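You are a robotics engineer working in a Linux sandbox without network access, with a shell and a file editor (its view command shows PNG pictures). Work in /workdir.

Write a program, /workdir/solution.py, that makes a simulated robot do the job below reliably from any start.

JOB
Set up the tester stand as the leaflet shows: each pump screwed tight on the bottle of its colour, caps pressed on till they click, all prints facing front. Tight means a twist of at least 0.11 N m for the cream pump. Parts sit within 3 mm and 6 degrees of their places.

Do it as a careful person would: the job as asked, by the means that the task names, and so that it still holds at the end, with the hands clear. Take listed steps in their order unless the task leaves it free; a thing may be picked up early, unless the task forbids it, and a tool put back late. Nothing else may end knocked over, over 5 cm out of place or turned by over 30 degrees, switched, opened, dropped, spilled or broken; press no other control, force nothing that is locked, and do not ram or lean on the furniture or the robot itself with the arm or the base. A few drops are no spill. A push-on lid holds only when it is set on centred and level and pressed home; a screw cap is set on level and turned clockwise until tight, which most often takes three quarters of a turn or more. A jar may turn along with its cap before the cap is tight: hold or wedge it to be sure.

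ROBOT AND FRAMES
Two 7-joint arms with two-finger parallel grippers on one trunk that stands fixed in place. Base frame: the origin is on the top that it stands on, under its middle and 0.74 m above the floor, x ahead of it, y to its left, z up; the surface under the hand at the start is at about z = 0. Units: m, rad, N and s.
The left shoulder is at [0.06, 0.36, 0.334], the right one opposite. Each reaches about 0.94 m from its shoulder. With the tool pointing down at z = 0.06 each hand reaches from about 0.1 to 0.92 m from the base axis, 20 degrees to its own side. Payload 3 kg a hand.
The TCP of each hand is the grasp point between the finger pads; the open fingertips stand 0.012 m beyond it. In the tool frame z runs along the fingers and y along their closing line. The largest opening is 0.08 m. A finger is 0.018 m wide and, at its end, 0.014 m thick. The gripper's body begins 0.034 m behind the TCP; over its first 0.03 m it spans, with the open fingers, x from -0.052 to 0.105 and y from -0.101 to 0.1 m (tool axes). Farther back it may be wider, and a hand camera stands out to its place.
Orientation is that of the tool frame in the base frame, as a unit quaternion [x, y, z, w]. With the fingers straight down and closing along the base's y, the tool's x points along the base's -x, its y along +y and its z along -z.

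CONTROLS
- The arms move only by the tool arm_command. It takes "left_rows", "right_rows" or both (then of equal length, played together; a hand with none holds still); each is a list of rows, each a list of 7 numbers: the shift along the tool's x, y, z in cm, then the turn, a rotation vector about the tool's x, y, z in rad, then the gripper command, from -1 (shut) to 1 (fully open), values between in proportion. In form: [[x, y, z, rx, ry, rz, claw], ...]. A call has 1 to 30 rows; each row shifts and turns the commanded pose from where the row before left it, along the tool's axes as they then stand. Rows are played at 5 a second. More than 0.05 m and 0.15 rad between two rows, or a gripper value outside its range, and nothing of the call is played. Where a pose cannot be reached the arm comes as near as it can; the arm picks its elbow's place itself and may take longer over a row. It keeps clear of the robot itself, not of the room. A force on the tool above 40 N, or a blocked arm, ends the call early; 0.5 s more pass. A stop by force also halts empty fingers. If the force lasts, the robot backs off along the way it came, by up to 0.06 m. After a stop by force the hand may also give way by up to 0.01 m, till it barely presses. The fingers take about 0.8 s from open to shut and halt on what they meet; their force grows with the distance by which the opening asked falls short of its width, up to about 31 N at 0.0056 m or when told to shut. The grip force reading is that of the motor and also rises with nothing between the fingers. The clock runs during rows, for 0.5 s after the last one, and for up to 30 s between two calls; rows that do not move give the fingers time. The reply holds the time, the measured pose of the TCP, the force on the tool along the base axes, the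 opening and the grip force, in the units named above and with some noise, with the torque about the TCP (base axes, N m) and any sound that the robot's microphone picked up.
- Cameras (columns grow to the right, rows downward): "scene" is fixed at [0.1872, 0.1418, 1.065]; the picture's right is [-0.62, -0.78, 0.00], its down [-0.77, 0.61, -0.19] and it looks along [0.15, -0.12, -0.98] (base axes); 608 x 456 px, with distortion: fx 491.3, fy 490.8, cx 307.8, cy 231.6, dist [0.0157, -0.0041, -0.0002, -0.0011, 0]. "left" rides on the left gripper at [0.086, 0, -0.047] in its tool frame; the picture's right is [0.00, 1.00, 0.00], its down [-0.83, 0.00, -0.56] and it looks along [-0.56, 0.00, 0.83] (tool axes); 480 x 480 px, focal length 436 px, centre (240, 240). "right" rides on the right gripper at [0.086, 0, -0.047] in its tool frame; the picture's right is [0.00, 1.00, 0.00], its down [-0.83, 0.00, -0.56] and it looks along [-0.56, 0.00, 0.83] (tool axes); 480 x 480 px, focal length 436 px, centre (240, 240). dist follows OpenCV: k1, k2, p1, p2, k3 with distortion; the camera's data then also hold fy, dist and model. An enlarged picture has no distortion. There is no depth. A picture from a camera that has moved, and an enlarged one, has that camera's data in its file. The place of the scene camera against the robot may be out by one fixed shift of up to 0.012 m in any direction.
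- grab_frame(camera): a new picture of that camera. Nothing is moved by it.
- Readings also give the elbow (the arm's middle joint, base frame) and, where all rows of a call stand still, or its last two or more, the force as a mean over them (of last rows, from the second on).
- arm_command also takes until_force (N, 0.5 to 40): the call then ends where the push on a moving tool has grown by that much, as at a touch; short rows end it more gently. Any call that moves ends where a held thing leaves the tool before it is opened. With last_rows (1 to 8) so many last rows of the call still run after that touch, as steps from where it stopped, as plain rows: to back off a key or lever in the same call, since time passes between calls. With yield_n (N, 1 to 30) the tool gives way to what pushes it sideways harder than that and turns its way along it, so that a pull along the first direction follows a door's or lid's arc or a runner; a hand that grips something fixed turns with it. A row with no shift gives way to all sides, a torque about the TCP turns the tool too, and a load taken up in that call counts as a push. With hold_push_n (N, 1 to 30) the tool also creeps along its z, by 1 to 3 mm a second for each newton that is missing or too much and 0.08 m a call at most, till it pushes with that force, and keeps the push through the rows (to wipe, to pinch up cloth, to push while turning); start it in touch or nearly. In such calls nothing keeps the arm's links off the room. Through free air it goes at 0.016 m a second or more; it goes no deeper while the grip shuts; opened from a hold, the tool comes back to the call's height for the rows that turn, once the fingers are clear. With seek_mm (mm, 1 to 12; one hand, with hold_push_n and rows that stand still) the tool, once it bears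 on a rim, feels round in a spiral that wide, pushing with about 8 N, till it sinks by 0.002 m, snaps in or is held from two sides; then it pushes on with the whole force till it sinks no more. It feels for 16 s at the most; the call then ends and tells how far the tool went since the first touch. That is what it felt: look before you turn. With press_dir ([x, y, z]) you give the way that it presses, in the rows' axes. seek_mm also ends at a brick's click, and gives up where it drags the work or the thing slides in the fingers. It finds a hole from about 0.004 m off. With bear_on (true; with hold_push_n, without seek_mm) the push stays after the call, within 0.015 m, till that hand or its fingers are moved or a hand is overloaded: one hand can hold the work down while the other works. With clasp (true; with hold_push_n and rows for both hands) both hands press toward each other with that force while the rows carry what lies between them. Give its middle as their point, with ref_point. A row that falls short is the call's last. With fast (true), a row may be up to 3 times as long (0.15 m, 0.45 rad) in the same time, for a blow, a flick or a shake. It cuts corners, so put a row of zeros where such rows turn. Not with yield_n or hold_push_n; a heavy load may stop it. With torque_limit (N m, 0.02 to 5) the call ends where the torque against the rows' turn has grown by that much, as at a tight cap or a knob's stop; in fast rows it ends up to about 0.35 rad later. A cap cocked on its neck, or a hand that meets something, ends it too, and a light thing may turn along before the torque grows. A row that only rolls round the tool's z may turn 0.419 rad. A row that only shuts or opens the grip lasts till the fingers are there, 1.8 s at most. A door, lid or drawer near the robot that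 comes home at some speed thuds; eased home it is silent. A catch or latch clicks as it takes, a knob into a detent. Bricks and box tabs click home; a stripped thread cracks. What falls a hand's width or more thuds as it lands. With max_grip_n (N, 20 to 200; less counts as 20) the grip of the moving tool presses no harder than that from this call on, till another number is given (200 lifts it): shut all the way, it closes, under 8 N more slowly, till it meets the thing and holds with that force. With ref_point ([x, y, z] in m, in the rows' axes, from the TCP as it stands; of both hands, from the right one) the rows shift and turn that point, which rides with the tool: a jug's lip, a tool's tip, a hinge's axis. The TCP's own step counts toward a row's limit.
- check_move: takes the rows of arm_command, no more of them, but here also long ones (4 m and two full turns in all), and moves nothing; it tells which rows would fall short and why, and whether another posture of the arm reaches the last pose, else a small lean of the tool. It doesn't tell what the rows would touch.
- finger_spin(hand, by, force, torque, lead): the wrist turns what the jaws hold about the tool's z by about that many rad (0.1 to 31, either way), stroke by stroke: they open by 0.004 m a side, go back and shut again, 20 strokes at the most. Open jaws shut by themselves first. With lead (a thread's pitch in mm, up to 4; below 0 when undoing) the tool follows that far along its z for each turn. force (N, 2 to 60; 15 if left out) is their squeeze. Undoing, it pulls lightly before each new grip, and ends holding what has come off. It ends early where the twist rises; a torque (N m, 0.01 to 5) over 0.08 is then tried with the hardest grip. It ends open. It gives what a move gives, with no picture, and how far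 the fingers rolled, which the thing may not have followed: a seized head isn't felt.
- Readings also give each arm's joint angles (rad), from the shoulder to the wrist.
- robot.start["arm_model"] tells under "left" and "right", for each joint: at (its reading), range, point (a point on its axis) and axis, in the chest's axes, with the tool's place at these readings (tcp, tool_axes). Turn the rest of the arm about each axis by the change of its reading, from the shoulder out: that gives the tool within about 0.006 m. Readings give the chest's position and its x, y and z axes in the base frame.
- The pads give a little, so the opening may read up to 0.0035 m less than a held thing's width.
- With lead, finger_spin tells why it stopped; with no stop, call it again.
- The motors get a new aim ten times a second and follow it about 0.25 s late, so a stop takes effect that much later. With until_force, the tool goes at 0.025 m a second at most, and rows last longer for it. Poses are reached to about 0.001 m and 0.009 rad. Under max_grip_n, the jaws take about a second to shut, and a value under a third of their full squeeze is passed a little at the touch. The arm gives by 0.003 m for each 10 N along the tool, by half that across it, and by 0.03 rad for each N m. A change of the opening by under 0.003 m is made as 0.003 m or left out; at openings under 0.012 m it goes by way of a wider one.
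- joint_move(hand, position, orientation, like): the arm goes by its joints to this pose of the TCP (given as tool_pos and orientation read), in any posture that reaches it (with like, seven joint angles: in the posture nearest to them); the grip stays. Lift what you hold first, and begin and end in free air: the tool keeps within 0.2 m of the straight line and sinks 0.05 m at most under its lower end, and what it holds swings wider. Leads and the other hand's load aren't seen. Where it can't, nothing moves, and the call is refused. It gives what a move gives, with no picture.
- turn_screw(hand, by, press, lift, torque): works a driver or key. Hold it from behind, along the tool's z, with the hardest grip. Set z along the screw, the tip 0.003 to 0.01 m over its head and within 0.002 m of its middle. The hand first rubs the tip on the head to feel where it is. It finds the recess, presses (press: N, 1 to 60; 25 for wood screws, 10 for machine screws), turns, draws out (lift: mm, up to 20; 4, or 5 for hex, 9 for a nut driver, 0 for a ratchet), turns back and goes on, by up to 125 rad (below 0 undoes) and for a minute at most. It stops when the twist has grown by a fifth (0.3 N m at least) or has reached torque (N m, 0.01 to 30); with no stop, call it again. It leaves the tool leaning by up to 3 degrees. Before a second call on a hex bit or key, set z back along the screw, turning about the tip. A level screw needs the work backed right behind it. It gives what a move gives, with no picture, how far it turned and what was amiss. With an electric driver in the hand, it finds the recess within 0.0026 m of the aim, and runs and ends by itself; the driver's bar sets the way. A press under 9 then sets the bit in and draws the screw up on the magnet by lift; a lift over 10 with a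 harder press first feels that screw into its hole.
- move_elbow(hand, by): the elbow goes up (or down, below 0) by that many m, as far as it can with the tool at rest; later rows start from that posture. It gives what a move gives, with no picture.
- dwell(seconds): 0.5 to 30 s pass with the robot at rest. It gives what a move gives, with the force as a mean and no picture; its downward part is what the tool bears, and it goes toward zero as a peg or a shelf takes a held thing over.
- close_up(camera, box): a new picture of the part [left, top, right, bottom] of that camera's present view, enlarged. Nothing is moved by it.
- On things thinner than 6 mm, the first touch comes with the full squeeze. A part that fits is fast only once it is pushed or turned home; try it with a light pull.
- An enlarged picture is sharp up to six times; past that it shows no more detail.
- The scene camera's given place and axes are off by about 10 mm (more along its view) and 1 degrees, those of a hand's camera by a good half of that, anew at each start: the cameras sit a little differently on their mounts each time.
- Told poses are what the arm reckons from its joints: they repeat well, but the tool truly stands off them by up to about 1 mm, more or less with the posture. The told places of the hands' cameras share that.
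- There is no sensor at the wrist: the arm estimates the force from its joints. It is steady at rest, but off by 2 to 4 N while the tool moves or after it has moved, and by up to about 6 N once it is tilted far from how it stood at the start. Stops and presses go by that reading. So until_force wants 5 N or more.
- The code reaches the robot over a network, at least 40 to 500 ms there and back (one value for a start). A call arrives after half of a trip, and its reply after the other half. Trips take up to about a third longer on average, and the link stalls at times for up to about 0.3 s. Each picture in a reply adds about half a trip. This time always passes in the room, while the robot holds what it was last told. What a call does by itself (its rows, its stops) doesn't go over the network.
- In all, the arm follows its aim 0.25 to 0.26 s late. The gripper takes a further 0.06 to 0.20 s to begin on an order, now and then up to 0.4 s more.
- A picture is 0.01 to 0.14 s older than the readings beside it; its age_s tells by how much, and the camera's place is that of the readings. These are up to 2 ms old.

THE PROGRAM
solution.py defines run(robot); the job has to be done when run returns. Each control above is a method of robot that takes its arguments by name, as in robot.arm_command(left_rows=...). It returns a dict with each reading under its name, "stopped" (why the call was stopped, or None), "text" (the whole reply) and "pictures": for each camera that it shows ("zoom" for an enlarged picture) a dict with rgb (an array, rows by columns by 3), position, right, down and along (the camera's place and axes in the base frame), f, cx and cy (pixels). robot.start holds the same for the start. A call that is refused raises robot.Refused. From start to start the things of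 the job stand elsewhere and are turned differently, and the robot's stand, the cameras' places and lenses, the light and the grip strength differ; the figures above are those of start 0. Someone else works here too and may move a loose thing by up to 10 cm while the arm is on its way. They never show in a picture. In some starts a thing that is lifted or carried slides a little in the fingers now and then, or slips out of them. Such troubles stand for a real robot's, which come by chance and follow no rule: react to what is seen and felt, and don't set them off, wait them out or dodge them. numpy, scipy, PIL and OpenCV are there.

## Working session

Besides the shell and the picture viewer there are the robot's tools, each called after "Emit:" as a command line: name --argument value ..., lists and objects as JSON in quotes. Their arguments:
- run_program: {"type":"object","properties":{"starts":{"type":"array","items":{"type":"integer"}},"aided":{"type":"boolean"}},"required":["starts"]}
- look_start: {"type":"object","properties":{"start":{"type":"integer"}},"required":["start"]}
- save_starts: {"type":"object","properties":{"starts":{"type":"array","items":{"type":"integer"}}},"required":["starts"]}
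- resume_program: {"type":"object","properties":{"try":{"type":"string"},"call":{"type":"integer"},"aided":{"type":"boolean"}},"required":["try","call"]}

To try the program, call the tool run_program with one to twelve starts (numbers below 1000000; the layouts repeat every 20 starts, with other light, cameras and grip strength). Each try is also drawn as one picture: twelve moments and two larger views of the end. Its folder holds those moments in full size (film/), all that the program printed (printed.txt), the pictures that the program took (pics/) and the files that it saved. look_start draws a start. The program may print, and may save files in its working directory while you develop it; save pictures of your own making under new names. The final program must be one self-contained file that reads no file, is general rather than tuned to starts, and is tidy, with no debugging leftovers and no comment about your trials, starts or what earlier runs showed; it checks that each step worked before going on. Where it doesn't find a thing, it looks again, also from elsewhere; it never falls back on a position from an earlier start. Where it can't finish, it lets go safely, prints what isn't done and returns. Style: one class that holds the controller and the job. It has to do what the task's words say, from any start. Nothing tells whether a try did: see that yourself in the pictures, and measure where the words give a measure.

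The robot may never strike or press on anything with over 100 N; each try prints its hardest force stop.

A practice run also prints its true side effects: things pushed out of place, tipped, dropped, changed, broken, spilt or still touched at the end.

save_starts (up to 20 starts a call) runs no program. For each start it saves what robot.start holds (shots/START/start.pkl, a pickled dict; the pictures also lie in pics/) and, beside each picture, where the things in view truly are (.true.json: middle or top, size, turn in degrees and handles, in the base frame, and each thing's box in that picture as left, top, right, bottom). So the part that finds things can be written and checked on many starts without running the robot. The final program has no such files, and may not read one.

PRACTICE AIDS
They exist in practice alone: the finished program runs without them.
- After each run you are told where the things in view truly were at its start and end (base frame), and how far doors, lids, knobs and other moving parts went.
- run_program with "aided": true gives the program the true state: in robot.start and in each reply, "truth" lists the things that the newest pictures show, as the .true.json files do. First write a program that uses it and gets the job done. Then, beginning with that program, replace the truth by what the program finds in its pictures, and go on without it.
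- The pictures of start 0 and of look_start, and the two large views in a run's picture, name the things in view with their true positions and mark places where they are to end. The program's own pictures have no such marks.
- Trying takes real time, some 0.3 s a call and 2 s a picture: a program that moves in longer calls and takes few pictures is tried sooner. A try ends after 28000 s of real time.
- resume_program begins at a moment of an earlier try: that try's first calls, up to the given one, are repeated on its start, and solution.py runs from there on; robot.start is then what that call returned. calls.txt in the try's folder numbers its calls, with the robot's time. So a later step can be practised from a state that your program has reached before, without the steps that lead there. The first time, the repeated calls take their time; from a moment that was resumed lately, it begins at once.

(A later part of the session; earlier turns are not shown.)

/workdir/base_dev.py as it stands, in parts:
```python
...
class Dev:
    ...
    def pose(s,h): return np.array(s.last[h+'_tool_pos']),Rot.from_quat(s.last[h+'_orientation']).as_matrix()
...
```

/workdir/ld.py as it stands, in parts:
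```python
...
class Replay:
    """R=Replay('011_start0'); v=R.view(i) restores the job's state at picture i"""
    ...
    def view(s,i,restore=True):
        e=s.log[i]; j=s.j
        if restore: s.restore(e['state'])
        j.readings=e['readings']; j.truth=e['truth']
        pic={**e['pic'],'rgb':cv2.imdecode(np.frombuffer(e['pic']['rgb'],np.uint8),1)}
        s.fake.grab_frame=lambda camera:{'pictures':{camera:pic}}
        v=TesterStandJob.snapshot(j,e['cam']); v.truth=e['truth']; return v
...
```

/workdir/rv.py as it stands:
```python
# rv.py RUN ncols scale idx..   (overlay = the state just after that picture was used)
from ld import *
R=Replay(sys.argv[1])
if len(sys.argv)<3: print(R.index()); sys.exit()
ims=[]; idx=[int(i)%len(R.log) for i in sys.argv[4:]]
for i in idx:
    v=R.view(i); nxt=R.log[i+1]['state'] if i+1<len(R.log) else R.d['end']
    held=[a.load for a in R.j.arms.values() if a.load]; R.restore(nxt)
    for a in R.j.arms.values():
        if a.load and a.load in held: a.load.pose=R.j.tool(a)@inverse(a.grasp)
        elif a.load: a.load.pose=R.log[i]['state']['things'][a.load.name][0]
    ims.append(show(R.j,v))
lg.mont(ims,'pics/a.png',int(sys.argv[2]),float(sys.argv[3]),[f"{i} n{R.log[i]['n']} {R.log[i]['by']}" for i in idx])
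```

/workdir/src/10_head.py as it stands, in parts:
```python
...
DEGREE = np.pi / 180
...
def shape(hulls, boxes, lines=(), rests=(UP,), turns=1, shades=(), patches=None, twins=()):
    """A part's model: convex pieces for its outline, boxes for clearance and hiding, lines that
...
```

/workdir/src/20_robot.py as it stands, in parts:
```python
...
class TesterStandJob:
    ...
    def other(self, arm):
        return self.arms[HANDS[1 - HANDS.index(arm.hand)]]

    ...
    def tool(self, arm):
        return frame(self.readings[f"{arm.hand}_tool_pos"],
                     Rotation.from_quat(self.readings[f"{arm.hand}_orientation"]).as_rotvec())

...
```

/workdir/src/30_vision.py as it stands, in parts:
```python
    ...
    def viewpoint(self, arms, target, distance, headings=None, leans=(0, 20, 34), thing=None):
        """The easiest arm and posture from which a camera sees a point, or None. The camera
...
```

Emit:
run_program --starts '[2132,2133,2134,2135,2136,2137,2138,2139,2140,2141,2142,2143]' --aided true

```text
start 2132: the program ran to its end; ended at 1185 s after 565 calls; force stops 0; side effects: none; picture: runs/042_start2132/film.png
truly, at the start (base frame, m): hand cream bottle middle [0.212, 0.134, 0.048], turned -42.0 degrees; hand cream bottle middle [0.418, 0.338, 0.048], turned -104.0 degrees; hand cream bottle middle [0.282, 0.06, 0.048], turned -146.0 degrees; poster card middle [0.508, 0.208, 0.098], turned -78.0 degrees; price block middle [0.208, -0.055, 0.013], turned 89.0 degrees; cream pump middle [0.464, -0.403, 0.064], turned -97.0 degrees; dust cap middle [0.261, -0.313, 0.015], turned -89.0 degrees; cream pump middle [0.477, -0.294, 0.064], turned -97.0 degrees; dust cap middle [0.212, -0.318, 0.015], turned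 -100.0 degrees; cream pump middle [0.47, -0.349, 0.064], turned -97.0 degrees; dust cap middle [0.359, -0.426, 0.015], turned -113.0 degrees; leaflet middle [0.684, -0.1, 0.273], turned -90.0 degrees; pump rack middle [0.47, -0.349, 0.037], turned -97.0 degrees; card rest middle [0.508, 0.208, 0.016], turned -78.0 degrees
truly, at the end (base frame, m): hand cream bottle middle [0.36, -0.015, 0.06], turned -89.0 degrees; hand cream bottle middle [0.36, -0.1, 0.06], turned -90.0 degrees; hand cream bottle middle [0.36, -0.185, 0.06], turned -89.0 degrees; poster card middle [0.42, -0.1, 0.102], turned -90.0 degrees; price block middle [0.305, -0.099, 0.025], turned -90.0 degrees; cream pump middle [0.36, -0.015, 0.084], turned 125.0 degrees; dust cap middle [0.36, -0.015, 0.126], turned -129.0 degrees; cream pump middle [0.36, -0.1, 0.084], turned 132.0 degrees; dust cap middle [0.36, -0.1, 0.126], turned -133.0 degrees; cream pump middle [0.36, -0.185, 0.084], turned 116.0 degrees; dust cap middle [0.36, -0.185, 0.126], turned -90.0 degrees
[563 1185s] LEFT []
[563 1185s] real 1363s cpu 160s pictures 105

start 2133: the program ran to its end; ended at 1167 s after 589 calls; force stops 0; side effects: none; picture: runs/042_start2133/film.png
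truly, at the start (base frame, m): hand cream bottle middle [0.165, -0.14, 0.048], turned 11.0 degrees; hand cream bottle middle [0.076, 0.063, 0.048], turned 164.0 degrees; hand cream bottle middle [0.219, -0.085, 0.048], turned 146.0 degrees; poster card middle [0.211, 0.081, 0.098], turned -46.0 degrees; price block middle [0.34, -0.31, 0.013], turned 110.0 degrees; cream pump middle [0.658, -0.375, 0.064], turned -69.0 degrees; dust cap middle [0.456, -0.459, 0.015], turned -24.0 degrees; cream pump middle [0.619, -0.272, 0.064], turned -69.0 degrees; dust cap middle [0.497, -0.406, 0.015], turned -67.0 degrees; cream pump middle [0.638, -0.324, 0.064], turned -69.0 degrees; dust cap middle [0.567, -0.438, 0.015], turned -30.0 degrees; leaflet middle [0.638, 0.047, 0.273], turned -46.0 degrees; pump rack middle [0.638, -0.324, 0.037], turned -69.0 degrees
truly, at the end (base frame, m): hand cream bottle middle [0.336, -0.11, 0.06], turned -44.0 degrees; hand cream bottle middle [0.396, -0.169, 0.06], turned -45.0 degrees; hand cream bottle middle [0.457, -0.23, 0.06], turned -45.0 degrees; poster card middle [0.438, -0.127, 0.102], turned -45.0 degrees; price block middle [0.357, -0.207, 0.025], turned -45.0 degrees; cream pump middle [0.336, -0.11, 0.084], turned 153.0 degrees; dust cap middle [0.457, -0.23, 0.126], turned -2.0 degrees; cream pump middle [0.396, -0.169, 0.084], turned 131.0 degrees; dust cap middle [0.336, -0.11, 0.126], turned -16.0 degrees; cream pump middle [0.457, -0.23, 0.084], turned 168.0 degrees; dust cap middle [0.396, -0.169, 0.126], turned 14.0 degrees
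Setback: the card does not sit in its place.
[589 1167s] LEFT []
[589 1167s] real 1317s cpu 131s pictures 107

start 2134: the program ran to its end; ended at 1255 s after 604 calls; force stops 0; side effects: none; picture: runs/042_start2134/film.png
truly, at the start (base frame, m): hand cream bottle middle [0.362, 0.34, 0.048], turned -80.0 degrees; hand cream bottle middle [0.412, 0.522, 0.048], turned -138.0 degrees; hand cream bottle middle [0.193, 0.108, 0.048], turned -46.0 degrees; poster card middle [0.552, 0.27, 0.098], turned -84.0 degrees; price block middle [0.17, -0.117, 0.013], turned 90.0 degrees; cream pump middle [0.491, -0.316, 0.064], turned -121.0 degrees; dust cap middle [0.384, -0.302, 0.015], turned 72.0 degrees; cream pump middle [0.548, -0.221, 0.064], turned -121.0 degrees; dust cap middle [0.341, -0.191, 0.015], turned -79.0 degrees; cream pump middle [0.52, -0.268, 0.064], turned -121.0 degrees; dust cap middle [0.318, -0.339, 0.015], turned -81.0 degrees; leaflet middle [0.684, 0.0, 0.273], turned -90.0 degrees; pump rack middle [0.52, -0.268, 0.037], turned -121.0 degrees; card rest middle [0.554, 0.27, 0.016], turned -84.0 degrees
truly, at the end (base frame, m): hand cream bottle middle [0.36, 0.085, 0.06], turned -90.0 degrees; hand cream bottle middle [0.361, -0.001, 0.06], turned -90.0 degrees; hand cream bottle middle [0.36, -0.086, 0.06], turned -90.0 degrees; poster card middle [0.42, 0.0, 0.102], turned -90.0 degrees; price block middle [0.305, 0.0, 0.025], turned -90.0 degrees; cream pump middle [0.36, 0.085, 0.084], turned 110.0 degrees; dust cap middle [0.36, 0.085, 0.126], turned 114.0 degrees; cream pump middle [0.361, -0.001, 0.084], turned 100.0 degrees; dust cap middle [0.361, -0.001, 0.126], turned 45.0 degrees;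 cream pump middle [0.36, -0.086, 0.084], turned -146.0 degrees; dust cap middle [0.36, -0.086, 0.126], turned -52.0 degrees
Setback: the cap 2 is no longer where it was seen.
[604 1255s] LEFT []
[604 1255s] real 1407s cpu 136s pictures 110

start 2135: the program ran to its end; ended at 1377 s after 652 calls; force stops 0; side effects: none; picture: runs/042_start2135/film.png
truly, at the start (base frame, m): hand cream bottle middle [0.288, 0.101, 0.048], turned -28.0 degrees; hand cream bottle middle [0.309, 0.178, 0.048], turned -136.0 degrees; hand cream bottle middle [0.33, 0.042, 0.048], turned 5.0 degrees; poster card middle [0.491, 0.105, 0.098], turned -53.0 degrees; price block middle [0.256, -0.054, 0.013], turned -91.0 degrees; cream pump middle [0.368, -0.543, 0.064], turned -118.0 degrees; dust cap middle [0.277, -0.415, 0.015], turned -77.0 degrees; cream pump middle [0.42, -0.446, 0.064], turned -118.0 degrees; dust cap middle [0.284, -0.47, 0.015], turned -71.0 degrees; cream pump middle [0.394, -0.495, 0.064], turned -118.0 degrees; dust cap middle [0.27, -0.565, 0.015], turned -101.0 degrees; leaflet middle [0.68, -0.197, 0.273], turned -89.0 degrees; pump rack middle [0.394, -0.495, 0.037], turned -118.0 degrees; card rest middle [0.491, 0.105, 0.016], turned -53.0 degrees
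truly, at the end (base frame, m): hand cream bottle middle [0.36, -0.115, 0.06], turned -90.0 degrees; hand cream bottle middle [0.36, -0.2, 0.06], turned -90.0 degrees; hand cream bottle middle [0.36, -0.285, 0.06], turned -90.0 degrees; poster card middle [0.42, -0.201, 0.102], turned -90.0 degrees; price block middle [0.305, -0.199, 0.025], turned -90.0 degrees; cream pump middle [0.36, -0.115, 0.084], turned 139.0 degrees; dust cap middle [0.36, -0.115, 0.126], turned 86.0 degrees; cream pump middle [0.36, -0.2, 0.084], turned 109.0 degrees; dust cap middle [0.36, -0.2, 0.126], turned -29.0 degrees; cream pump middle [0.36, -0.285, 0.084], turned 161.0 degrees; dust cap middle [0.36, -0.285, 0.126], turned -44.0 degrees
[593 1256s] STOP arm_command stopped in row 8 (left hand): the held thing left the tool; the commanded pose is now the measured one
Setback: the card slipped out of the fingers.
Setback: the card does not sit in its place.
[651 1377s] LEFT []
[651 1377s] real 1540s cpu 169s pictures 120

start 2136: the program ran to its end; ended at 1268 s after 656 calls; force stops 0; side effects: none; picture: runs/042_start2136/film.png
truly, at the start (base frame, m): hand cream bottle middle [0.335, 0.219, 0.048], turned -81.0 degrees; hand cream bottle middle [0.423, 0.322, 0.048], turned -2.0 degrees; hand cream bottle middle [0.289, 0.092, 0.048], turned -20.0 degrees; poster card middle [0.498, 0.175, 0.098], turned -60.0 degrees; cream pump middle [0.481, -0.379, 0.064], turned -121.0 degrees; dust cap middle [0.2, -0.317, 0.015], turned -67.0 degrees; cream pump middle [0.538, -0.285, 0.064], turned -121.0 degrees; dust cap middle [0.392, -0.427, 0.015], turned -89.0 degrees; cream pump middle [0.509, -0.332, 0.064], turned -121.0 degrees; dust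 cap middle [0.365, -0.493, 0.015], turned 84.0 degrees; leaflet middle [0.683, -0.062, 0.273], turned -90.0 degrees; card rest middle [0.498, 0.175, 0.016], turned -60.0 degrees; pump rack middle [0.509, -0.332, 0.037], turned -121.0 degrees
truly, at the end (base frame, m): hand cream bottle middle [0.36, -0.015, 0.06], turned -89.0 degrees; hand cream bottle middle [0.361, -0.101, 0.06], turned -90.0 degrees; hand cream bottle middle [0.36, -0.186, 0.06], turned -90.0 degrees; poster card middle [0.42, -0.1, 0.102], turned -90.0 degrees; price block middle [0.306, -0.1, 0.025], turned -90.0 degrees; cream pump middle [0.36, -0.015, 0.084], turned 136.0 degrees; dust cap middle [0.36, -0.186, 0.126], turned -69.0 degrees; cream pump middle [0.361, -0.101, 0.084], turned -139.0 degrees; dust cap middle [0.361, -0.101, 0.126], turned -77.0 degrees; cream pump middle [0.36, -0.186, 0.084], turned 43.0 degrees; dust cap middle [0.36, -0.015, 0.126], turned -173.0 degrees
Setback: the cap 2 is no longer where it was seen.
[656 1268s] LEFT []
[656 1268s] real 1483s cpu 154s pictures 118

start 2137: the program ran to its end; ended at 1149 s after 575 calls; force stops 0; side effects: none; picture: runs/042_start2137/film.png
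truly, at the start (base frame, m): hand cream bottle middle [0.414, 0.201, 0.048], turned -28.0 degrees; hand cream bottle middle [0.407, 0.34, 0.048], turned -79.0 degrees; hand cream bottle middle [0.347, 0.095, 0.048], turned 21.0 degrees; poster card middle [0.521, 0.092, 0.098], turned -96.0 degrees; price block middle [0.162, 0.134, 0.013], turned -170.0 degrees; cream pump middle [0.387, -0.402, 0.064], turned -123.0 degrees; dust cap middle [0.198, -0.227, 0.015], turned -124.0 degrees; cream pump middle [0.447, -0.309, 0.064], turned -123.0 degrees; dust cap middle [0.28, -0.371, 0.015], turned -115.0 degrees; cream pump middle [0.417, -0.356, 0.064], turned -123.0 degrees; dust cap middle [0.305, -0.511, 0.015], turned -121.0 degrees; leaflet middle [0.687, -0.059, 0.273], turned -90.0 degrees; pump rack middle [0.417, -0.356, 0.037], turned -123.0 degrees; card rest middle [0.521, 0.092, 0.016], turned -96.0 degrees
truly, at the end (base frame, m): hand cream bottle middle [0.36, -0.015, 0.06], turned -90.0 degrees; hand cream bottle middle [0.36, -0.1, 0.06], turned -89.0 degrees; hand cream bottle middle [0.36, -0.185, 0.06], turned -89.0 degrees; poster card middle [0.42, -0.1, 0.102], turned -90.0 degrees; price block middle [0.306, -0.1, 0.025], turned -90.0 degrees; cream pump middle [0.36, -0.015, 0.084], turned 137.0 degrees; dust cap middle [0.36, -0.185, 0.126], turned -91.0 degrees; cream pump middle [0.36, -0.1, 0.084], turned 89.0 degrees; dust cap middle [0.36, -0.015, 0.126], turned 166.0 degrees; cream pump middle [0.36, -0.185, 0.084], turned 87.0 degrees; dust cap middle [0.36, -0.1, 0.126], turned -67.0 degrees
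[575 1149s] LEFT []
[575 1149s] real 1385s cpu 185s pictures 103

start 2138: the program ran to its end; ended at 1454 s after 741 calls; force stops 0; side effects: none; picture: runs/042_start2138/film.png
truly, at the start (base frame, m): hand cream bottle middle [0.196, 0.038, 0.048], turned -87.0 degrees; hand cream bottle middle [0.33, 0.129, 0.048], turned 173.0 degrees; hand cream bottle middle [0.272, 0.014, 0.048], turned -39.0 degrees; poster card middle [0.456, 0.061, 0.098], turned -57.0 degrees; price block middle [0.245, -0.137, 0.013], turned 105.0 degrees; cream pump middle [0.53, -0.515, 0.064], turned -69.0 degrees; dust cap middle [0.336, -0.419, 0.015], turned -101.0 degrees; cream pump middle [0.491, -0.413, 0.064], turned -69.0 degrees; dust cap middle [0.338, -0.552, 0.015], turned -76.0 degrees; cream pump middle [0.51, -0.464, 0.064], turned -69.0 degrees; dust cap middle [0.238, -0.578, 0.015], turned -82.0 degrees; leaflet middle [0.684, -0.2, 0.273], turned -90.0 degrees; pump rack middle [0.51, -0.464, 0.037], turned -69.0 degrees; card rest middle [0.456, 0.061, 0.016], turned -57.0 degrees
truly, at the end (base frame, m): hand cream bottle middle [0.36, -0.115, 0.06], turned -90.0 degrees; hand cream bottle middle [0.36, -0.2, 0.06], turned -90.0 degrees; hand cream bottle middle [0.36, -0.285, 0.06], turned -89.0 degrees; poster card middle [0.42, -0.2, 0.102], turned -90.0 degrees; price block middle [0.305, -0.2, 0.025], turned -90.0 degrees; cream pump middle [0.36, -0.115, 0.084], turned -111.0 degrees; dust cap middle [0.36, -0.115, 0.126], turned 35.0 degrees; cream pump middle [0.36, -0.2, 0.084], turned 146.0 degrees; dust cap middle [0.36, -0.2, 0.126], turned 10.0 degrees; cream pump middle [0.36, -0.285, 0.084], turned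 -70.0 degrees; dust cap middle [0.36, -0.285, 0.126], turned -19.0 degrees
[63 128s]    set_down block [ 0.3797  0.2996 -0.    ] [-0.  0.  1.]
Setback: the orange pump does not go into its seat.
Setback: the orange pump does not go into its seat.
Setback: the orange pump does not go into its seat.
[429 830s]    set_down orange pump [ 0.5104 -0.464   0.074 ] [-0. -0.  1.]
Setback: the cap 1 is no longer where it was seen.
[741 1454s] LEFT []
[741 1454s] real 1704s cpu 215s pictures 130

start 2139: the program ran to its end; ended at 1913 s after 801 calls; force stops 0; side effects: none; picture: runs/042_start2139/film.png
truly, at the start (base frame, m): hand cream bottle middle [0.209, 0.321, 0.048], turned -67.0 degrees; hand cream bottle middle [0.377, 0.407, 0.048], turned -162.0 degrees; hand cream bottle middle [0.246, 0.051, 0.048], turned 101.0 degrees; poster card middle [0.479, 0.248, 0.098], turned -71.0 degrees; price block middle [0.149, 0.119, 0.013], turned 107.0 degrees; cream pump middle [0.436, -0.375, 0.064], turned -85.0 degrees; dust cap middle [0.191, -0.237, 0.015], turned -109.0 degrees; cream pump middle [0.427, -0.266, 0.064], turned -85.0 degrees; dust cap middle [0.283, -0.221, 0.015], turned 110.0 degrees; cream pump middle [0.432, -0.321, 0.064], turned -85.0 degrees; dust cap middle [0.32, -0.303, 0.015], turned 110.0 degrees; leaflet middle [0.678, -0.007, 0.273], turned -90.0 degrees; pump rack middle [0.432, -0.321, 0.037], turned -85.0 degrees; card rest middle [0.479, 0.248, 0.016], turned -71.0 degrees
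truly, at the end (base frame, m): hand cream bottle middle [0.36, 0.085, 0.06], turned -89.0 degrees; hand cream bottle middle [0.36, 0.0, 0.06], turned -89.0 degrees; hand cream bottle middle [0.36, -0.085, 0.06], turned -89.0 degrees; poster card middle [0.42, 0.0, 0.102], turned -90.0 degrees; price block middle [0.306, 0.0, 0.025], turned -90.0 degrees; cream pump middle [0.36, 0.085, 0.084], turned 158.0 degrees; dust cap middle [0.36, -0.085, 0.126], turned -77.0 degrees; cream pump middle [0.36, 0.0, 0.084], turned 151.0 degrees; dust cap middle [0.36, 0.0, 0.126], turned -9.0 degrees; cream pump middle [0.36, -0.085, 0.084], turned 126.0 degrees; dust cap middle [0.36, 0.085, 0.126], turned 105.0 degrees
[571 1364s] STOP joint_move stopped (left hand): the held thing left the tool; the commanded pose is now the measured one
Setback: the block slipped out of the fingers.
[591 1421s]    set_down block [0.3394 0.2412 0.06  ] [1. 0. 0.]
[595 1429s] STOP arm_command stopped in row 7 (right hand): the held thing left the tool; the commanded pose is now the measured one
Setback: the block slipped out of the fingers.
[616 1477s] STOP arm_command stopped in row 6 (right hand): the held thing left the tool; the commanded pose is now the measured one
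Setback: the block slipped out of the fingers.
[632 1523s]    set_down block [0.3394 0.2412 0.06  ] [1. 0. 0.]
[635 1528s] STOP joint_move stopped (right hand): the held thing left the tool; the commanded pose is now the measured one
Setback: the block slipped out of the fingers.
Setback: the block is no longer where it was seen.
[676 1622s]    set_down block [0.4303 0.4874 0.06  ] [1. 0. 0.]
[709 1699s]    set_down block [ 0.3803  0.5004 -0.    ] [ 0. -0.  1.]
[800 1913s] LEFT []
[800 1913s] real 1950s cpu 228s pictures 144

start 2140: the program ran to its end; ended at 1078 s after 579 calls; force stops 0; side effects: none; picture: runs/042_start2140/film.png
truly, at the start (base frame, m): hand cream bottle middle [0.435, 0.359, 0.048], turned -31.0 degrees; hand cream bottle middle [0.445, 0.474, 0.048], turned -103.0 degrees; hand cream bottle middle [0.31, 0.375, 0.048], turned -45.0 degrees; poster card middle [0.547, 0.353, 0.098], turned -96.0 degrees; price block middle [0.153, 0.182, 0.013], turned -5.0 degrees; cream pump middle [0.462, -0.121, 0.064], turned -111.0 degrees; dust cap middle [0.177, -0.104, 0.015], turned -109.0 degrees; cream pump middle [0.5, -0.018, 0.064], turned -111.0 degrees; dust cap middle [0.269, -0.129, 0.015], turned -70.0 degrees; cream pump middle [0.481, -0.07, 0.064], turned -111.0 degrees; dust cap middle [0.251, -0.294, 0.015], turned -144.0 degrees; pump rack middle [0.481, -0.07, 0.037], turned -111.0 degrees; leaflet middle [0.684, 0.1, 0.273], turned -90.0 degrees; card rest middle [0.547, 0.353, 0.016], turned -96.0 degrees
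truly, at the end (base frame, m): hand cream bottle middle [0.36, 0.185, 0.06], turned -90.0 degrees; hand cream bottle middle [0.361, 0.1, 0.06], turned -90.0 degrees; hand cream bottle middle [0.36, 0.015, 0.06], turned -90.0 degrees; poster card middle [0.42, 0.1, 0.102], turned -90.0 degrees; price block middle [0.306, 0.101, 0.025], turned -90.0 degrees; cream pump middle [0.36, 0.185, 0.084], turned 108.0 degrees; dust cap middle [0.361, 0.1, 0.126], turned -74.0 degrees; cream pump middle [0.361, 0.1, 0.084], turned 95.0 degrees; dust cap middle [0.36, 0.185, 0.126], turned -78.0 degrees; cream pump middle [0.36, 0.015, 0.084], turned 78.0 degrees; dust cap middle [0.36, 0.015, 0.126], turned 110.0 degrees
[367 729s]    CLINGS cap 1 err [ 7.8  9.1 -3.4] tilt 0.4/16
[371 733s]    CLINGS cap 1 err [ 7.8 10.1 -7.4] tilt 0.4/20
[375 736s]    CLINGS cap 1 err [-0.2 -0.9  0.6] tilt 0.4/0
[579 1078s] LEFT []
[579 1078s] real 1284s cpu 138s pictures 107

start 2141: the program ran to its end; ended at 1201 s after 608 calls; force stops 0; side effects: none; picture: runs/042_start2141/film.png
truly, at the start (base frame, m): hand cream bottle middle [0.248, 0.05, 0.048], turned -46.0 degrees; hand cream bottle middle [0.22, 0.168, 0.048], turned -124.0 degrees; hand cream bottle middle [0.32, 0.057, 0.048], turned -74.0 degrees; poster card middle [0.478, 0.057, 0.098], turned -122.0 degrees; price block middle [0.3, -0.382, 0.013], turned 6.0 degrees; cream pump middle [0.552, -0.479, 0.064], turned -71.0 degrees; dust cap middle [0.366, -0.499, 0.015], turned -60.0 degrees; cream pump middle [0.516, -0.375, 0.064], turned -71.0 degrees; dust cap middle [0.339, -0.556, 0.015], turned -98.0 degrees; cream pump middle [0.534, -0.427, 0.064], turned -71.0 degrees;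 dust cap middle [0.267, -0.619, 0.015], turned 138.0 degrees; leaflet middle [0.684, -0.2, 0.273], turned -90.0 degrees; pump rack middle [0.534, -0.427, 0.037], turned -71.0 degrees; card rest middle [0.478, 0.057, 0.016], turned -122.0 degrees
truly, at the end (base frame, m): hand cream bottle middle [0.36, -0.115, 0.06], turned -91.0 degrees; hand cream bottle middle [0.36, -0.2, 0.06], turned -90.0 degrees; hand cream bottle middle [0.36, -0.285, 0.06], turned -89.0 degrees; poster card middle [0.42, -0.201, 0.102], turned -90.0 degrees; price block middle [0.305, -0.199, 0.025], turned -90.0 degrees; cream pump middle [0.36, -0.115, 0.084], turned -110.0 degrees; dust cap middle [0.36, -0.2, 0.126], turned 61.0 degrees; cream pump middle [0.36, -0.2, 0.084], turned -82.0 degrees; dust cap middle [0.36, -0.285, 0.126], turned -95.0 degrees; cream pump middle [0.36, -0.285, 0.084], turned -71.0 degrees; dust cap middle [0.36, -0.115, 0.126], turned -129.0 degrees
[608 1201s] LEFT []
[608 1201s] real 1428s cpu 164s pictures 105

start 2142: the program ran to its end; ended at 1274 s after 594 calls; force stops 0; side effects: none; picture: runs/042_start2142/film.png
truly, at the start (base frame, m): hand cream bottle middle [0.246, 0.535, 0.048], turned -61.0 degrees; hand cream bottle middle [0.394, 0.555, 0.048], turned -104.0 degrees; hand cream bottle middle [0.382, 0.423, 0.048], turned -73.0 degrees; poster card middle [0.49, 0.538, 0.098], turned -97.0 degrees; price block middle [0.229, 0.102, 0.013], turned 117.0 degrees; cream pump middle [0.386, -0.195, 0.064], turned -116.0 degrees; dust cap middle [0.415, 0.024, 0.015], turned -126.0 degrees; cream pump middle [0.435, -0.097, 0.064], turned -116.0 degrees; dust cap middle [0.158, -0.039, 0.015],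 turned -60.0 degrees; cream pump middle [0.411, -0.146, 0.064], turned -116.0 degrees; dust cap middle [0.231, -0.04, 0.015], turned 3.0 degrees; leaflet middle [0.684, 0.2, 0.273], turned -90.0 degrees; card rest middle [0.49, 0.538, 0.016], turned -97.0 degrees; pump rack middle [0.411, -0.146, 0.037], turned -116.0 degrees
truly, at the end (base frame, m): hand cream bottle middle [0.36, 0.285, 0.06], turned -89.0 degrees; hand cream bottle middle [0.36, 0.2, 0.06], turned -90.0 degrees; hand cream bottle middle [0.36, 0.115, 0.06], turned -90.0 degrees; poster card middle [0.42, 0.2, 0.102], turned -90.0 degrees; price block middle [0.306, 0.2, 0.025], turned -90.0 degrees; cream pump middle [0.36, 0.285, 0.084], turned 114.0 degrees; dust cap middle [0.36, 0.285, 0.126], turned -111.0 degrees; cream pump middle [0.36, 0.2, 0.084], turned 91.0 degrees; dust cap middle [0.36, 0.115, 0.126], turned -15.0 degrees; cream pump middle [0.36, 0.115, 0.084], turned 92.0 degrees; dust cap middle [0.36, 0.2, 0.126], turned -1.0 degrees
[593 1274s] LEFT []
[593 1274s] real 1381s cpu 123s pictures 114

start 2143: the program ran to its end; ended at 1106 s after 588 calls; force stops 0; side effects: none; picture: runs/042_start2143/film.png
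truly, at the start (base frame, m): hand cream bottle middle [0.45, 0.506, 0.048], turned -73.0 degrees; hand cream bottle middle [0.208, 0.6, 0.048], turned -14.0 degrees; hand cream bottle middle [0.355, 0.432, 0.048], turned -34.0 degrees; poster card middle [0.524, 0.437, 0.098], turned -91.0 degrees; cream pump middle [0.487, -0.112, 0.064], turned -81.0 degrees; dust cap middle [0.347, -0.036, 0.015], turned 171.0 degrees; cream pump middle [0.47, -0.004, 0.064], turned -81.0 degrees; dust cap middle [0.339, -0.082, 0.015], turned -102.0 degrees; cream pump middle [0.478, -0.058, 0.064], turned -81.0 degrees; dust cap middle [0.214, -0.049, 0.015], turned 159.0 degrees; leaflet middle [0.684, 0.2, 0.273], turned -90.0 degrees; pump rack middle [0.478, -0.058, 0.037], turned -81.0 degrees; card rest middle [0.524, 0.437, 0.016], turned -91.0 degrees
truly, at the end (base frame, m): hand cream bottle middle [0.36, 0.285, 0.06], turned -90.0 degrees; hand cream bottle middle [0.36, 0.2, 0.06], turned -90.0 degrees; poster card middle [0.42, 0.199, 0.102], turned -90.0 degrees; price block middle [0.306, 0.199, 0.025], turned -90.0 degrees; cream pump middle [0.36, 0.285, 0.084], turned 140.0 degrees; cream pump middle [0.36, 0.2, 0.084], turned 113.0 degrees; dust cap middle [0.36, 0.285, 0.126], turned -86.0 degrees; dust cap middle [0.36, 0.2, 0.126], turned 156.0 degrees
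[588 1106s] LEFT []
[588 1106s] real 1305s cpu 124s pictures 113
```

```bash
cd /workdir; grep -B8 -A16 -m1 "does not go" runs/042_start2138/notes.txt | cut -c1-200; n=$(grep -m1 "does not go" runs/042_start2138/notes.txt | sed 's/\[\([0-9]*\).*/\1/'); awk -v n=$n '$1>n-32 && $1<n+3' runs/042_start2138/moves.txt | cut -c1-170
```

```text
[284 570s p63] done the pink pump on its bottle right err [ 0.3 -0.4 -0. ] tilt 0.0/0 
[310 649s p64] STOP finger_spin the twist at the wrist rose to the torque asked for
[317 671s p66] done the pink pump screwed tight right err [ 0.3 -0.4 -0. ] tilt 0.0/0 
[317 671s p66]    take orange pump right up [-0.  0.  1.] grasp [-2.  0. 16.] [ 0.26  0.   -0.97] cost 0.5 top 0.121 votes [0.]
[335 705s p69]    load 68 orange pump SLID [-3.6 -0.1  0.7] [-0.1  1.3  0. ] err [ 2.7 -0.7  1.5] tilt 1.2/1 base [-0.3 -0.3]
[337 709s p70]    load 69 orange pump  [-0.5  0.2  0.1] [-0. -0.  0.] err [ 3.6 -0.3  2.2] tilt 0.5/1 base [ 0.2 -0. ]
[341 714s p71]    load 70 orange pump  [-0.4  0.2  0.1] [ 0.  0. -0.] err [ 3.2 -0.6  1.7] tilt 0.4/1 base [-0.1 -0.1]
[343 717s p72]    load 71 orange pump  [-0.8  0.1  0.2] [-0.  0.  0.] err [ 3.9 -0.4  1.8] tilt 0.2/2 base [ 0.2 -0.1]
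[363 743s p72] SETBACK the orange pump does not go into its seat
[367 749s p73]    load 72 orange pump  [ 0.2  0.2 -0. ] [-0. -0.  0.] err [ 3.  -0.1  1.6] tilt 0.1/3 base [-0.2 -0.2]
[369 751s p74]    load 73 orange pump  [-0.6  0.3  0.2] [-0. -0.  0.] err [ 3.9 -0.4  2.2] tilt 0.2/3 base [0.3 0. ]
[394 783s p74] SETBACK the orange pump does not go into its seat
[398 789s p75]    load 74 orange pump  [ 0.1 -0.  -0. ] [-0. -0.  0.] err [ 1.9 -0.4  1.2] tilt 0.2/3 base [-0.3 -0.3]
[400 792s p76]    load 75 orange pump  [-0.1  0.1  0. ] [-0. -0.  0.] err [ 2.5 -0.4  1.9] tilt 0.2/3 base [-0.2 -0.1]
[428 826s p76] SETBACK the orange pump does not go into its seat
[429 830s p76]    set_down orange pump [ 0.5104 -0.464   0.074 ] [-0. -0.  1.]
[448 859s p80]    locate orange pump ('up [ 0. -0.  1.] merit 0.88', 'err [ 0.1 -0.6  0. ] tilt 0.0/0')
[448 859s p80]    take orange pump right up [ 0. -0.  1.] grasp [-2.  0. 16.] [ 0.26  0.   -0.97] cost 0.4 top 0.121 votes [0.]
[465 891s p83]    load 82 orange pump  [-1.  -0.1  0.2] [-0. -0.  0.] err [ 1.3 -0.6  0.4] tilt 0.5/1 base [-0.5 -0.4]
[467 894s p84]    load 83 orange pump  [-0.6  0.   0.2] [-0.  0.  0.] err [ 0.4 -0.   0.2] tilt 0.2/0 base [-0.1 -0.2]
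[479 911s p86] done the orange pump on its bottle right err [ 0.4 -0.4 -0. ] tilt 0.0/0 
[514 1010s p87] STOP finger_spin the twist at the wrist rose to the torque asked for
[521 1031s p89] done the orange pump screwed tight left err [ 0.4 -0.4 -0. ] tilt 0.0/0 
[521 1031s p89]    take cap 1 right up [0. 0. 1.] grasp [ 0.  0. 22.] [-0.26  0.   -0.97] cost 2.0 top 0.135 votes [  0.  -15.9]
[530 1067s p91] SETBACK the cap 1 is no longer where it was seen
332 701s p68 r joint swing<swing<swing<swing<travel<take_turn<hove [0.4506, -0.3687, 0.2116] F [0.0, -1.3, -0.2] w 0.0267  
333 704s p68 r joint swing<swing<travel<take_turn<hover<set_in<ins [0.3629, -0.2855, 0.2308] F [0.1, -1.2, -1.1] w 0.0267  
334 705s p68 r arm_c glide<blocked<approach<hover<set_in<install<a [0.3629, -0.2865, 0.2306] F [0.2, -0.4, 0.0] w 0.0267  
336 709s p69 r arm_c glide<blocked<approach<hover<set_in<install<a [0.358, -0.2849, 0.1913] F [-0.2, -0.9, -0.7] w 0.0267  
338 711s p70 r arm_c glide<rise<hover<set_in<install<attempt<attem [0.3582, -0.2852, 0.2317] F [-0.2, -0.3, -2.3] w 0.0267  
339 713s p70 r joint swing<travel<take_turn<hover<set_in<install<a [0.3587, -0.2854, 0.2307] F [-0.5, 0.1, -1.1] w 0.0267  
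340 714s p70 r arm_c glide<blocked<approach<hover<set_in<install<a [0.3586, -0.2853, 0.2308] F [-0.6, -0.9, -1.1] w 0.0267  
342 717s p71 r arm_c glide<blocked<approach<hover<set_in<install<a [0.3587, -0.2851, 0.1919] F [-0.6, -0.9, 1.4] w 0.0267  
344 718s p72 r arm_c glide<settle<hover<set_in<install<attempt<att [0.3582, -0.285, 0.1914] F [-0.5, -1.0, -0.4] w 0.0267  
345 721s p72 r arm_c glide<blocked<approach<set_in<install<attempt [0.3586, -0.2851, 0.1274] F [-0.9, -0.8, 0.7] w 0.0267  
346 722s p72 r arm_c glide<settle<set_in<install<attempt<attempt<w [0.3586, -0.2852, 0.1286] F [-1.4, -1.2, 0.0] w 0.0267  
347 724s p72 r arm_c glide<set_in<install<attempt<attempt<work<run [0.3585, -0.2851, 0.1259] F [-0.9, -1.2, -0.9] w 0.0267 stopped in row 3 (right hand): the force on the
348 725s p72 r arm_c glide<settle<set_in<install<attempt<attempt<w [0.3585, -0.2851, 0.1279] F [-1.1, -0.7, -1.5] w 0.0267  
349 726s p72 r arm_c glide<set_in<install<attempt<attempt<work<run [0.3587, -0.2853, 0.126] F [-0.3, -2.2, -1.0] w 0.0267 stopped in row 4 (right hand): the force on the 
350 727s p72 r arm_c glide<settle<set_in<install<attempt<attempt<w [0.3599, -0.2843, 0.1284] F [0.1, -1.0, -1.3] w 0.0267  
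351 728s p72 r arm_c glide<settle<set_in<install<attempt<attempt<w [0.3596, -0.2855, 0.1272] F [0.0, -0.1, -1.1] w 0.0267  
352 729s p72 r arm_c glide<settle<set_in<install<attempt<attempt<w [0.3598, -0.2854, 0.1286] F [0.2, 0.2, -2.0] w 0.0267  
353 731s p72 r arm_c glide<set_in<install<attempt<attempt<work<run [0.3599, -0.2843, 0.1258] F [0.8, -1.0, 0.6] w 0.0267 stopped in row 4 (right hand): the force on the t
354 732s p72 r arm_c glide<settle<set_in<install<attempt<attempt<w [0.3593, -0.2842, 0.1277] F [0.7, -1.5, 0.7] w 0.0267  
355 733s p72 r arm_c glide<set_in<install<attempt<attempt<work<run [0.3593, -0.2843, 0.1258] F [1.1, -1.5, 1.2] w 0.0267 stopped in row 4 (right hand): the force on the t
356 734s p72 r arm_c glide<settle<set_in<install<attempt<attempt<w [0.3577, -0.2839, 0.1284] F [0.6, -1.9, 0.2] w 0.0267  
357 736s p72 r arm_c glide<set_in<install<attempt<attempt<work<run [0.3577, -0.2836, 0.1259] F [0.7, -1.2, 0.3] w 0.0267 stopped in row 4 (right hand): the force on the t
358 737s p72 r arm_c glide<settle<set_in<install<attempt<attempt<w [0.3567, -0.2849, 0.1279] F [1.2, -1.1, -1.0] w 0.0267  
359 738s p72 r arm_c glide<set_in<install<attempt<attempt<work<run [0.3573, -0.2847, 0.1261] F [0.9, -1.1, 2.8] w 0.0267 stopped in row 4 (right hand): the force on the t
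360 739s p72 r arm_c glide<settle<set_in<install<attempt<attempt<w [0.3576, -0.2869, 0.1278] F [-1.1, -1.2, 0.2] w 0.0267  
361 740s p72 r arm_c glide<set_in<install<attempt<attempt<work<run [0.3574, -0.2864, 0.126] F [-0.8, -2.5, 2.0] w 0.0267 stopped in row 4 (right hand): the force on the t
362 742s p72 r arm_c glide<settle<set_in<install<attempt<attempt<w [0.359, -0.2868, 0.1283] F [-1.0, -2.0, 0.3] w 0.0267  
363 743s p72 r arm_c glide<set_in<install<attempt<attempt<work<run [0.359, -0.2863, 0.126] F [-1.8, -2.2, 1.2] w 0.0267 stopped in row 3 (right hand): the force on the to
364 746s p72 r arm_c glide<back_out<back_out<attempt<attempt<work< [0.3584, -0.2863, 0.23] F [1.2, -1.7, 2.0] w 0.0267  
365 748s p72 r joint swing<travel<take_turn<hover<set_in<install<a [0.3586, -0.2854, 0.231] F [1.5, -1.2, 1.5] w 0.0267  
```

```bash
cd /workdir && python rv.py 042_start2138 3 1 67 68 69 71 82 83; python - <<'E'
from ld import *
R=Replay('042_start2138'); print([ (i,R.log[i]['cam'],R.log[i]['by']) for i in range(66,73)])
E
grep -h "SLID" runs/042*/notes.txt runs/039*/notes.txt| grep -v card | cut -c1-170; grep -c REFUSED runs/042*/notes.txt
```

```text
[(66, 'right', 'take<take'), (67, 'right', 'take<take'), (68, 'right', 'measure_load<measure_load'), (69, 'right', 'measure_load<measure_load'), (70, 'right', 'measure_load<measure_load'), (71, 'right', 'measure_load<measure_load'), (72, 'right', 'measure_load<measure_load')]
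[443 964s p84]    load 83 cap 3 SLID [ 2.4  0.2 -3.7] [-0.3  3.6 -0.1] err [ 1.3  0.4 -4.4] tilt 3.6/0 base [-0.1 -0.3]
[243 509s p54]    load 53 pink pump SLID [-0.2  0.6 -0.1] [ 0.2  1.5 -0.1] err [-0.8 -2.1 -0.7] tilt 1.5/1 base [-1.1 -2.9]
[464 1026s p83]    load 82 cap 2 SLID [ 2.  -0.7 -2.2] [-0.4 -0.5 -0.1] err [ 0.4  1.2 -2.7] tilt 0.8/0 base [ 0.2 -0.2]
[466 1030s p84]    load 83 cap 2 SLID [ 2.3 -0.7 -4.2] [0.5 3.7 0.1] err [ 3.2  2.5 -6.6] tilt 4.1/1 base [0.5 0.1]
[515 1118s p92]    load 91 cap 3 SLID [-0.6 -0.   0.1] [0.1 1.3 0. ] err [-1.1 -0.5  0.9] tilt 1.6/1 base [ 0.  -0.1]
[517 1122s p93]    load 92 cap 3 SLID [-0.5  0.1 -3. ] [0.1 0.9 0. ] err [-1.8 -1.1 -2.5] tilt 0.6/2 base [0.4 0. ]
[122 219s p39]    load 38 pink bottle SLID [0.1 0.1 0.9] [ 0.2 -0.1  0.2] err [-0.5  0.6 -0.1] yaw 0.4 tilt 0.3/0 base [-0.6  0.2]
[268 504s p61]    load 60 pink pump SLID [-0.6  0.3 -1.5] [-0.   2.2  0. ] err [-0.   0.4 -0.3] tilt 2.1/2 base [ 0.5 -0.5]
[411 847s p79]    load 78 cap 1 SLID [ 3.5 -0.6 -2.5] [-0.2 -0.7 -0. ] err [ 1.3  2.5 -3.6] tilt 0.7/0 base [-0.1 -0.2]
[111 224s p33]    load 32 green bottle SLID [ 0.  -0.5  0.1] [ 0.2 -1.1  0.3] err [ 0.9 -0.9 -0.2] yaw 0.0 tilt 1.1/1 base [0.  0.3]
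[335 705s p69]    load 68 orange pump SLID [-3.6 -0.1  0.7] [-0.1  1.3  0. ] err [ 2.7 -0.7  1.5] tilt 1.2/1 base [-0.3 -0.3]
[638 1269s p110]    load 109 cap 3 SLID [0.1 0.1 0.2] [0.  0.1 0. ] err [ 0.4 -0.4 -0. ] tilt 0.1/0 base [-0.2 -0.1]
[640 1272s p111]    load 110 cap 3 SLID [-0.2  0.  -0.1] [ 0.  -0.3  0. ] err [-0.8 -0.4  0.1] tilt 0.2/0 base [-0.1 -0.1]
[154 346s p40]    load 39 orange bottle SLID [ -0.2  -0.4 -13.7] [ 0.  -0.3 -0.1] err [0.5 0.5 2.5] yaw -0.5 tilt 0.4/0 base [ 0.2 -0. ]
[165 370s p42]    load 41 orange bottle SLID [ 1.   0.8 -2.7] [-0.  -0.2  0.1] err [-0.2  1.   0. ] yaw 0.2 tilt 0.1/0 base [0.1 0.1]
[457 1123s p83]    load 82 cap 2 SLID [ 2.8 -0.4 -0.6] [0.2 0.9 0. ] err [ 0.9  0.1 -0.6] tilt 0.9/0 base [0.3 0.2]
[132 246s p38]    load 37 orange bottle SLID [ 1.3 -0.4 -0.1] [ 0.3 -1.8  0.1] err [-0.8  1.3  0.3] yaw 0.1 tilt 1.7/0 base [-0.6  1.2]
[88 175s p32]    load 31 green bottle SLID [-0.2  0.1 -0.3] [ 0.2 -0.6  0.1] err [ 0.2  0.1 -0.8] yaw 0.1 tilt 0.6/0 base [-0.3 -0.3]
[156 304s p46]    load 45 orange bottle SLID [  1.6   0.1 -10.6] [-0.1 -0.4 -0. ] err [-0.  -0.1 -0.4] yaw 0.1 tilt 1.0/0 base [-0.1 -0.6]
[86 158s p32]    load 31 green bottle SLID [ 0.7 -0.2 -0.3] [-0.1 -0.7 -0.2] err [ 0.1 -0.8 -0.6] yaw 0.1 tilt 1.0/0 base [ 0.3 -0.3]
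[123 229s p40]    load 39 pink bottle SLID [-0.2 -0.3 -0.5] [ 0.3 -0.2 -0.1] err [ 0.2 -0.2 -0.2] yaw -0.2 tilt 0.3/0 base [-0.3 -0.2]
[175 383s p49]    load 48 green bottle SLID [-0.3  0.2 -1. ] [ 0.2 -0.3 -0.1] err [-0.1 -0.8 -0.4] yaw -0.0 tilt 0.5/0 base [ 0.5 -0.4]
[213 460s p58]    load 57 pink bottle SLID [ 2.1  0.5 -0.2] [ 0.4 -2.1 -0.1] err [-0.6 -0.8  0.1] yaw -0.3 tilt 1.9/0 base [-0.2 -0.1]
[71 141s p25]    load 24 green bottle SLID [ 0.3 -0.2  0.4] [ 0.3 -0.7  0.1] err [0.7 0.3 0.4] yaw 0.1 tilt 0.7/0 base [-0.1  0.4]
[105 204s p33]    load 32 pink bottle SLID [ 1.   0.  -0.2] [ 0.3 -1.4 -0. ] err [ 0.9  0.1 -0.8] yaw -0.4 tilt 1.0/0 base [-0.   0.1]
[144 299s p42]    load 41 orange bottle SLID [ 0.8 -0.1 -0.9] [-0.1 -0.6  0. ] err [ 0.3 -0.2 -0.7] yaw -0.2 tilt 0.3/0 base [-0.1 -0. ]
[184 457s p48]    load 47 green bottle SLID [-0.5  0.  -0.8] [-0.3 -0.6 -0. ] err [-0.2 -0.4 -1. ] yaw -0.2 tilt 1.0/1 base [ 0.2 -1.2]
[266 694s p62]    load 61 pink bottle SLID [  3.6   0.2 -11.6] [ 0.2 -0.8  0.2] err [-0.3 -0.1 -0.2] yaw 0.5 tilt 0.9/0 base [-0.2 -0.1]
[203 432s p52]    load 51 green pump SLID [-3.7  0.2  2.3] [0.  2.2 0. ] err [ 3.2 -1.3  0.5] tilt 2.2/0 base [0.8 0.2]
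[244 489s p56]    load 55 green pump SLID [ 4.   0.4 -2. ] [-0.1 -2.7  0.1] err [-0.5  0.3  0.5] tilt 3.0/3 base [-0.1  0.2]
[144 281s p40]    load 39 pink bottle SLID [-0.8 -0.2  0.4] [ 0.1 -0.1 -0.2] err [ 0.3 -0.5  0.3] yaw -0.3 tilt 0.3/0 base [0.3 0.4]
runs/042_start2132/notes.txt:2
runs/042_start2133/notes.txt:0
runs/042_start2134/notes.txt:0
runs/042_start2135/notes.txt:1
runs/042_start2136/notes.txt:0
runs/042_start2137/notes.txt:0
runs/042_start2138/notes.txt:0
runs/042_start2139/notes.txt:1
runs/042_start2140/notes.txt:0
runs/042_start2141/notes.txt:0
runs/042_start2142/notes.txt:1
runs/042_start2143/notes.txt:0
```

View /workdir/pics/a.png

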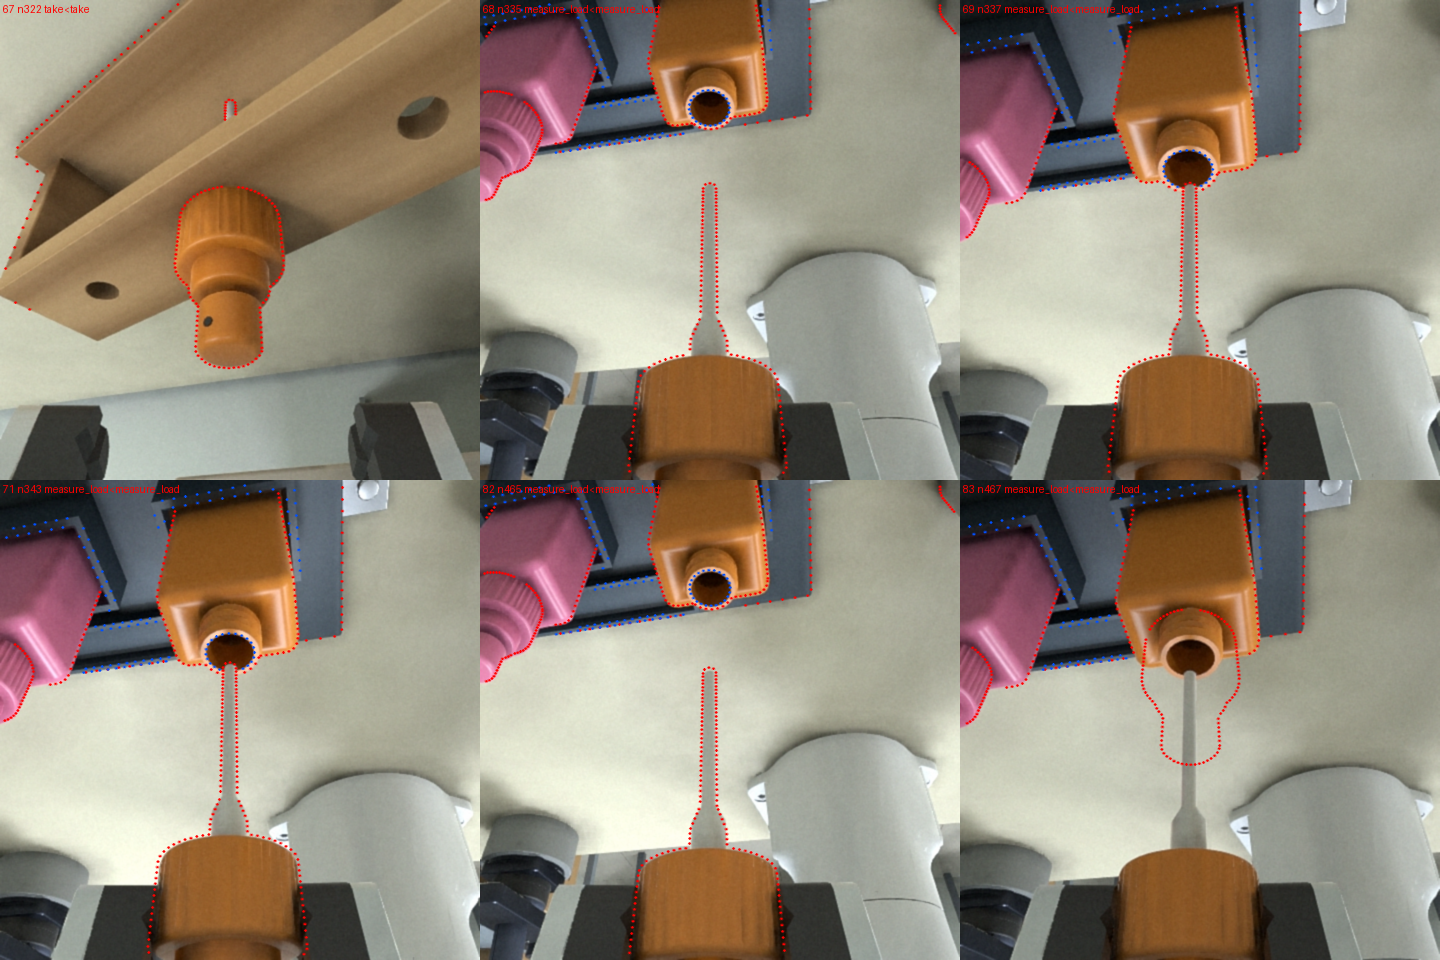

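```bash
cd /workdir && cat > t100.py <<'E'
from ld import *
import os,re
cases=[]
for run in sorted(os.listdir('runs')):
    if run<'032' or not os.path.exists(f'runs/{run}/log.pkl'): continue
    idx=[int(m) for m in re.findall(r'load (\d+) (?!card)[^\n]*SLID',open(f'runs/{run}/notes.txt').read())] if os.path.exists(f'runs/{run}/notes.txt') else []
    if not idx: continue
    R=Replay(run); j=R.j
    for i in idx:
        own=i if R.log[i]['by'].startswith('measure_load') else i-1
        v=R.view(own); arm=j.arms[R.log[own]['cam']]; th=arm.load; j.active=arm; j.floor=0
        msg=''
        if own==i:
            across=np.arctan2(*j.tool(arm)[1::-1,1]); other=j.other(arm)
            for name,angles,leans,d in (('a',(35,-35,55,-55),(65,50),.22),('b',(0,20,-20,35,-35,55,-55,70,-70),(65,50,75),.22),('c',(0,20,-20,35,-35,55,-55,70,-70),(65,50),.33)):
                a=np.array(angles)*DEGREE
                msg+=name if j.viewpoint([other],th.pose[:3,3],d+th.shape.size/2,across+np.append(a,a+np.pi),leans,th) else '-'
        print(run,i,th.name,'ONE' if own==i else 'two',msg,flush=True); cases.append((run,own,i))
pickle.dump(cases,open('t100.pkl','wb'))
E
OMP_NUM_THREADS=1 timeout 560 python t100.py
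```

```text
032_start2060 81 cap 3 two 
032_start2061 89 cap 3 two 
032_start2069 30 green bottle two 
032_start2069 61 pink pump two 
032_start2079 31 pink bottle two 
032_start2079 68 orange bottle two 
032_start2079 93 orange pump two 
033_start2089 49 pink bottle two 
033_start2089 356 block two 
033_start2090 125 cap 2 two 
033_start2095 118 cap 2 ONE -bc
033_start2097 255 block two 
034_start2101 99 cap 2 two 
034_start2101 106 cap 3 ONE -bc
034_start2101 107 cap 3 ONE -bc
034_start2103 32 green bottle two 
034_start2103 45 orange bottle two 
034_start2103 47 orange bottle two 
034_start2104 30 pink bottle two 
034_start2110 54 green pump two 
034_start2110 63 green pump two 
034_start2110 91 cap 1 two 
034_start2111 43 pink bottle two 
034_start2113 31 pink bottle two 
034_start2113 33 pink bottle two 
034_start2113 39 orange bottle two 
034_start2114 55 pink pump two 
034_start2114 68 orange pump two 
034_start2114 79 orange pump two 
034_start2117 36 orange bottle two 
034_start2117 70 cap 1 two 
034_start2117 83 cap 3 two 
039_start2120 48 green bottle two 
039_start2120 57 pink bottle two 
039_start2122 24 green bottle two 
039_start2122 32 pink bottle two 
039_start2122 41 orange bottle two 
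039_start2123 47 green bottle ONE -bc
039_start2129 61 pink bottle two 
039_start2130 51 green pump ONE -bc
039_start2130 55 green pump two 
039_start2131 39 pink bottle two 
042_start2132 83 cap 3 ONE -bc
042_start2134 53 pink pump two 
042_start2135 82 cap 2 ONE -bc
042_start2135 83 cap 2 ONE -bc
042_start2135 91 cap 3 ONE -bc
042_start2135 92 cap 3 ONE -bc
042_start2136 38 pink bottle two 
042_start2136 60 pink pump two 
042_start2136 78 cap 1 ONE -bc
042_start2138 32 green bottle two 
042_start2138 68 orange pump ONE -bc
042_start2138 109 cap 3 ONE -bc
042_start2138 110 cap 3 ONE -bc
042_start2139 39 orange bottle two 
042_start2139 41 orange bottle two 
042_start2139 82 cap 2 two 
042_start2141 37 orange bottle two 
042_start2142 31 green bottle two 
042_start2142 45 orange bottle two 
042_start2143 31 green bottle two 
042_start2143 39 pink bottle two 
```

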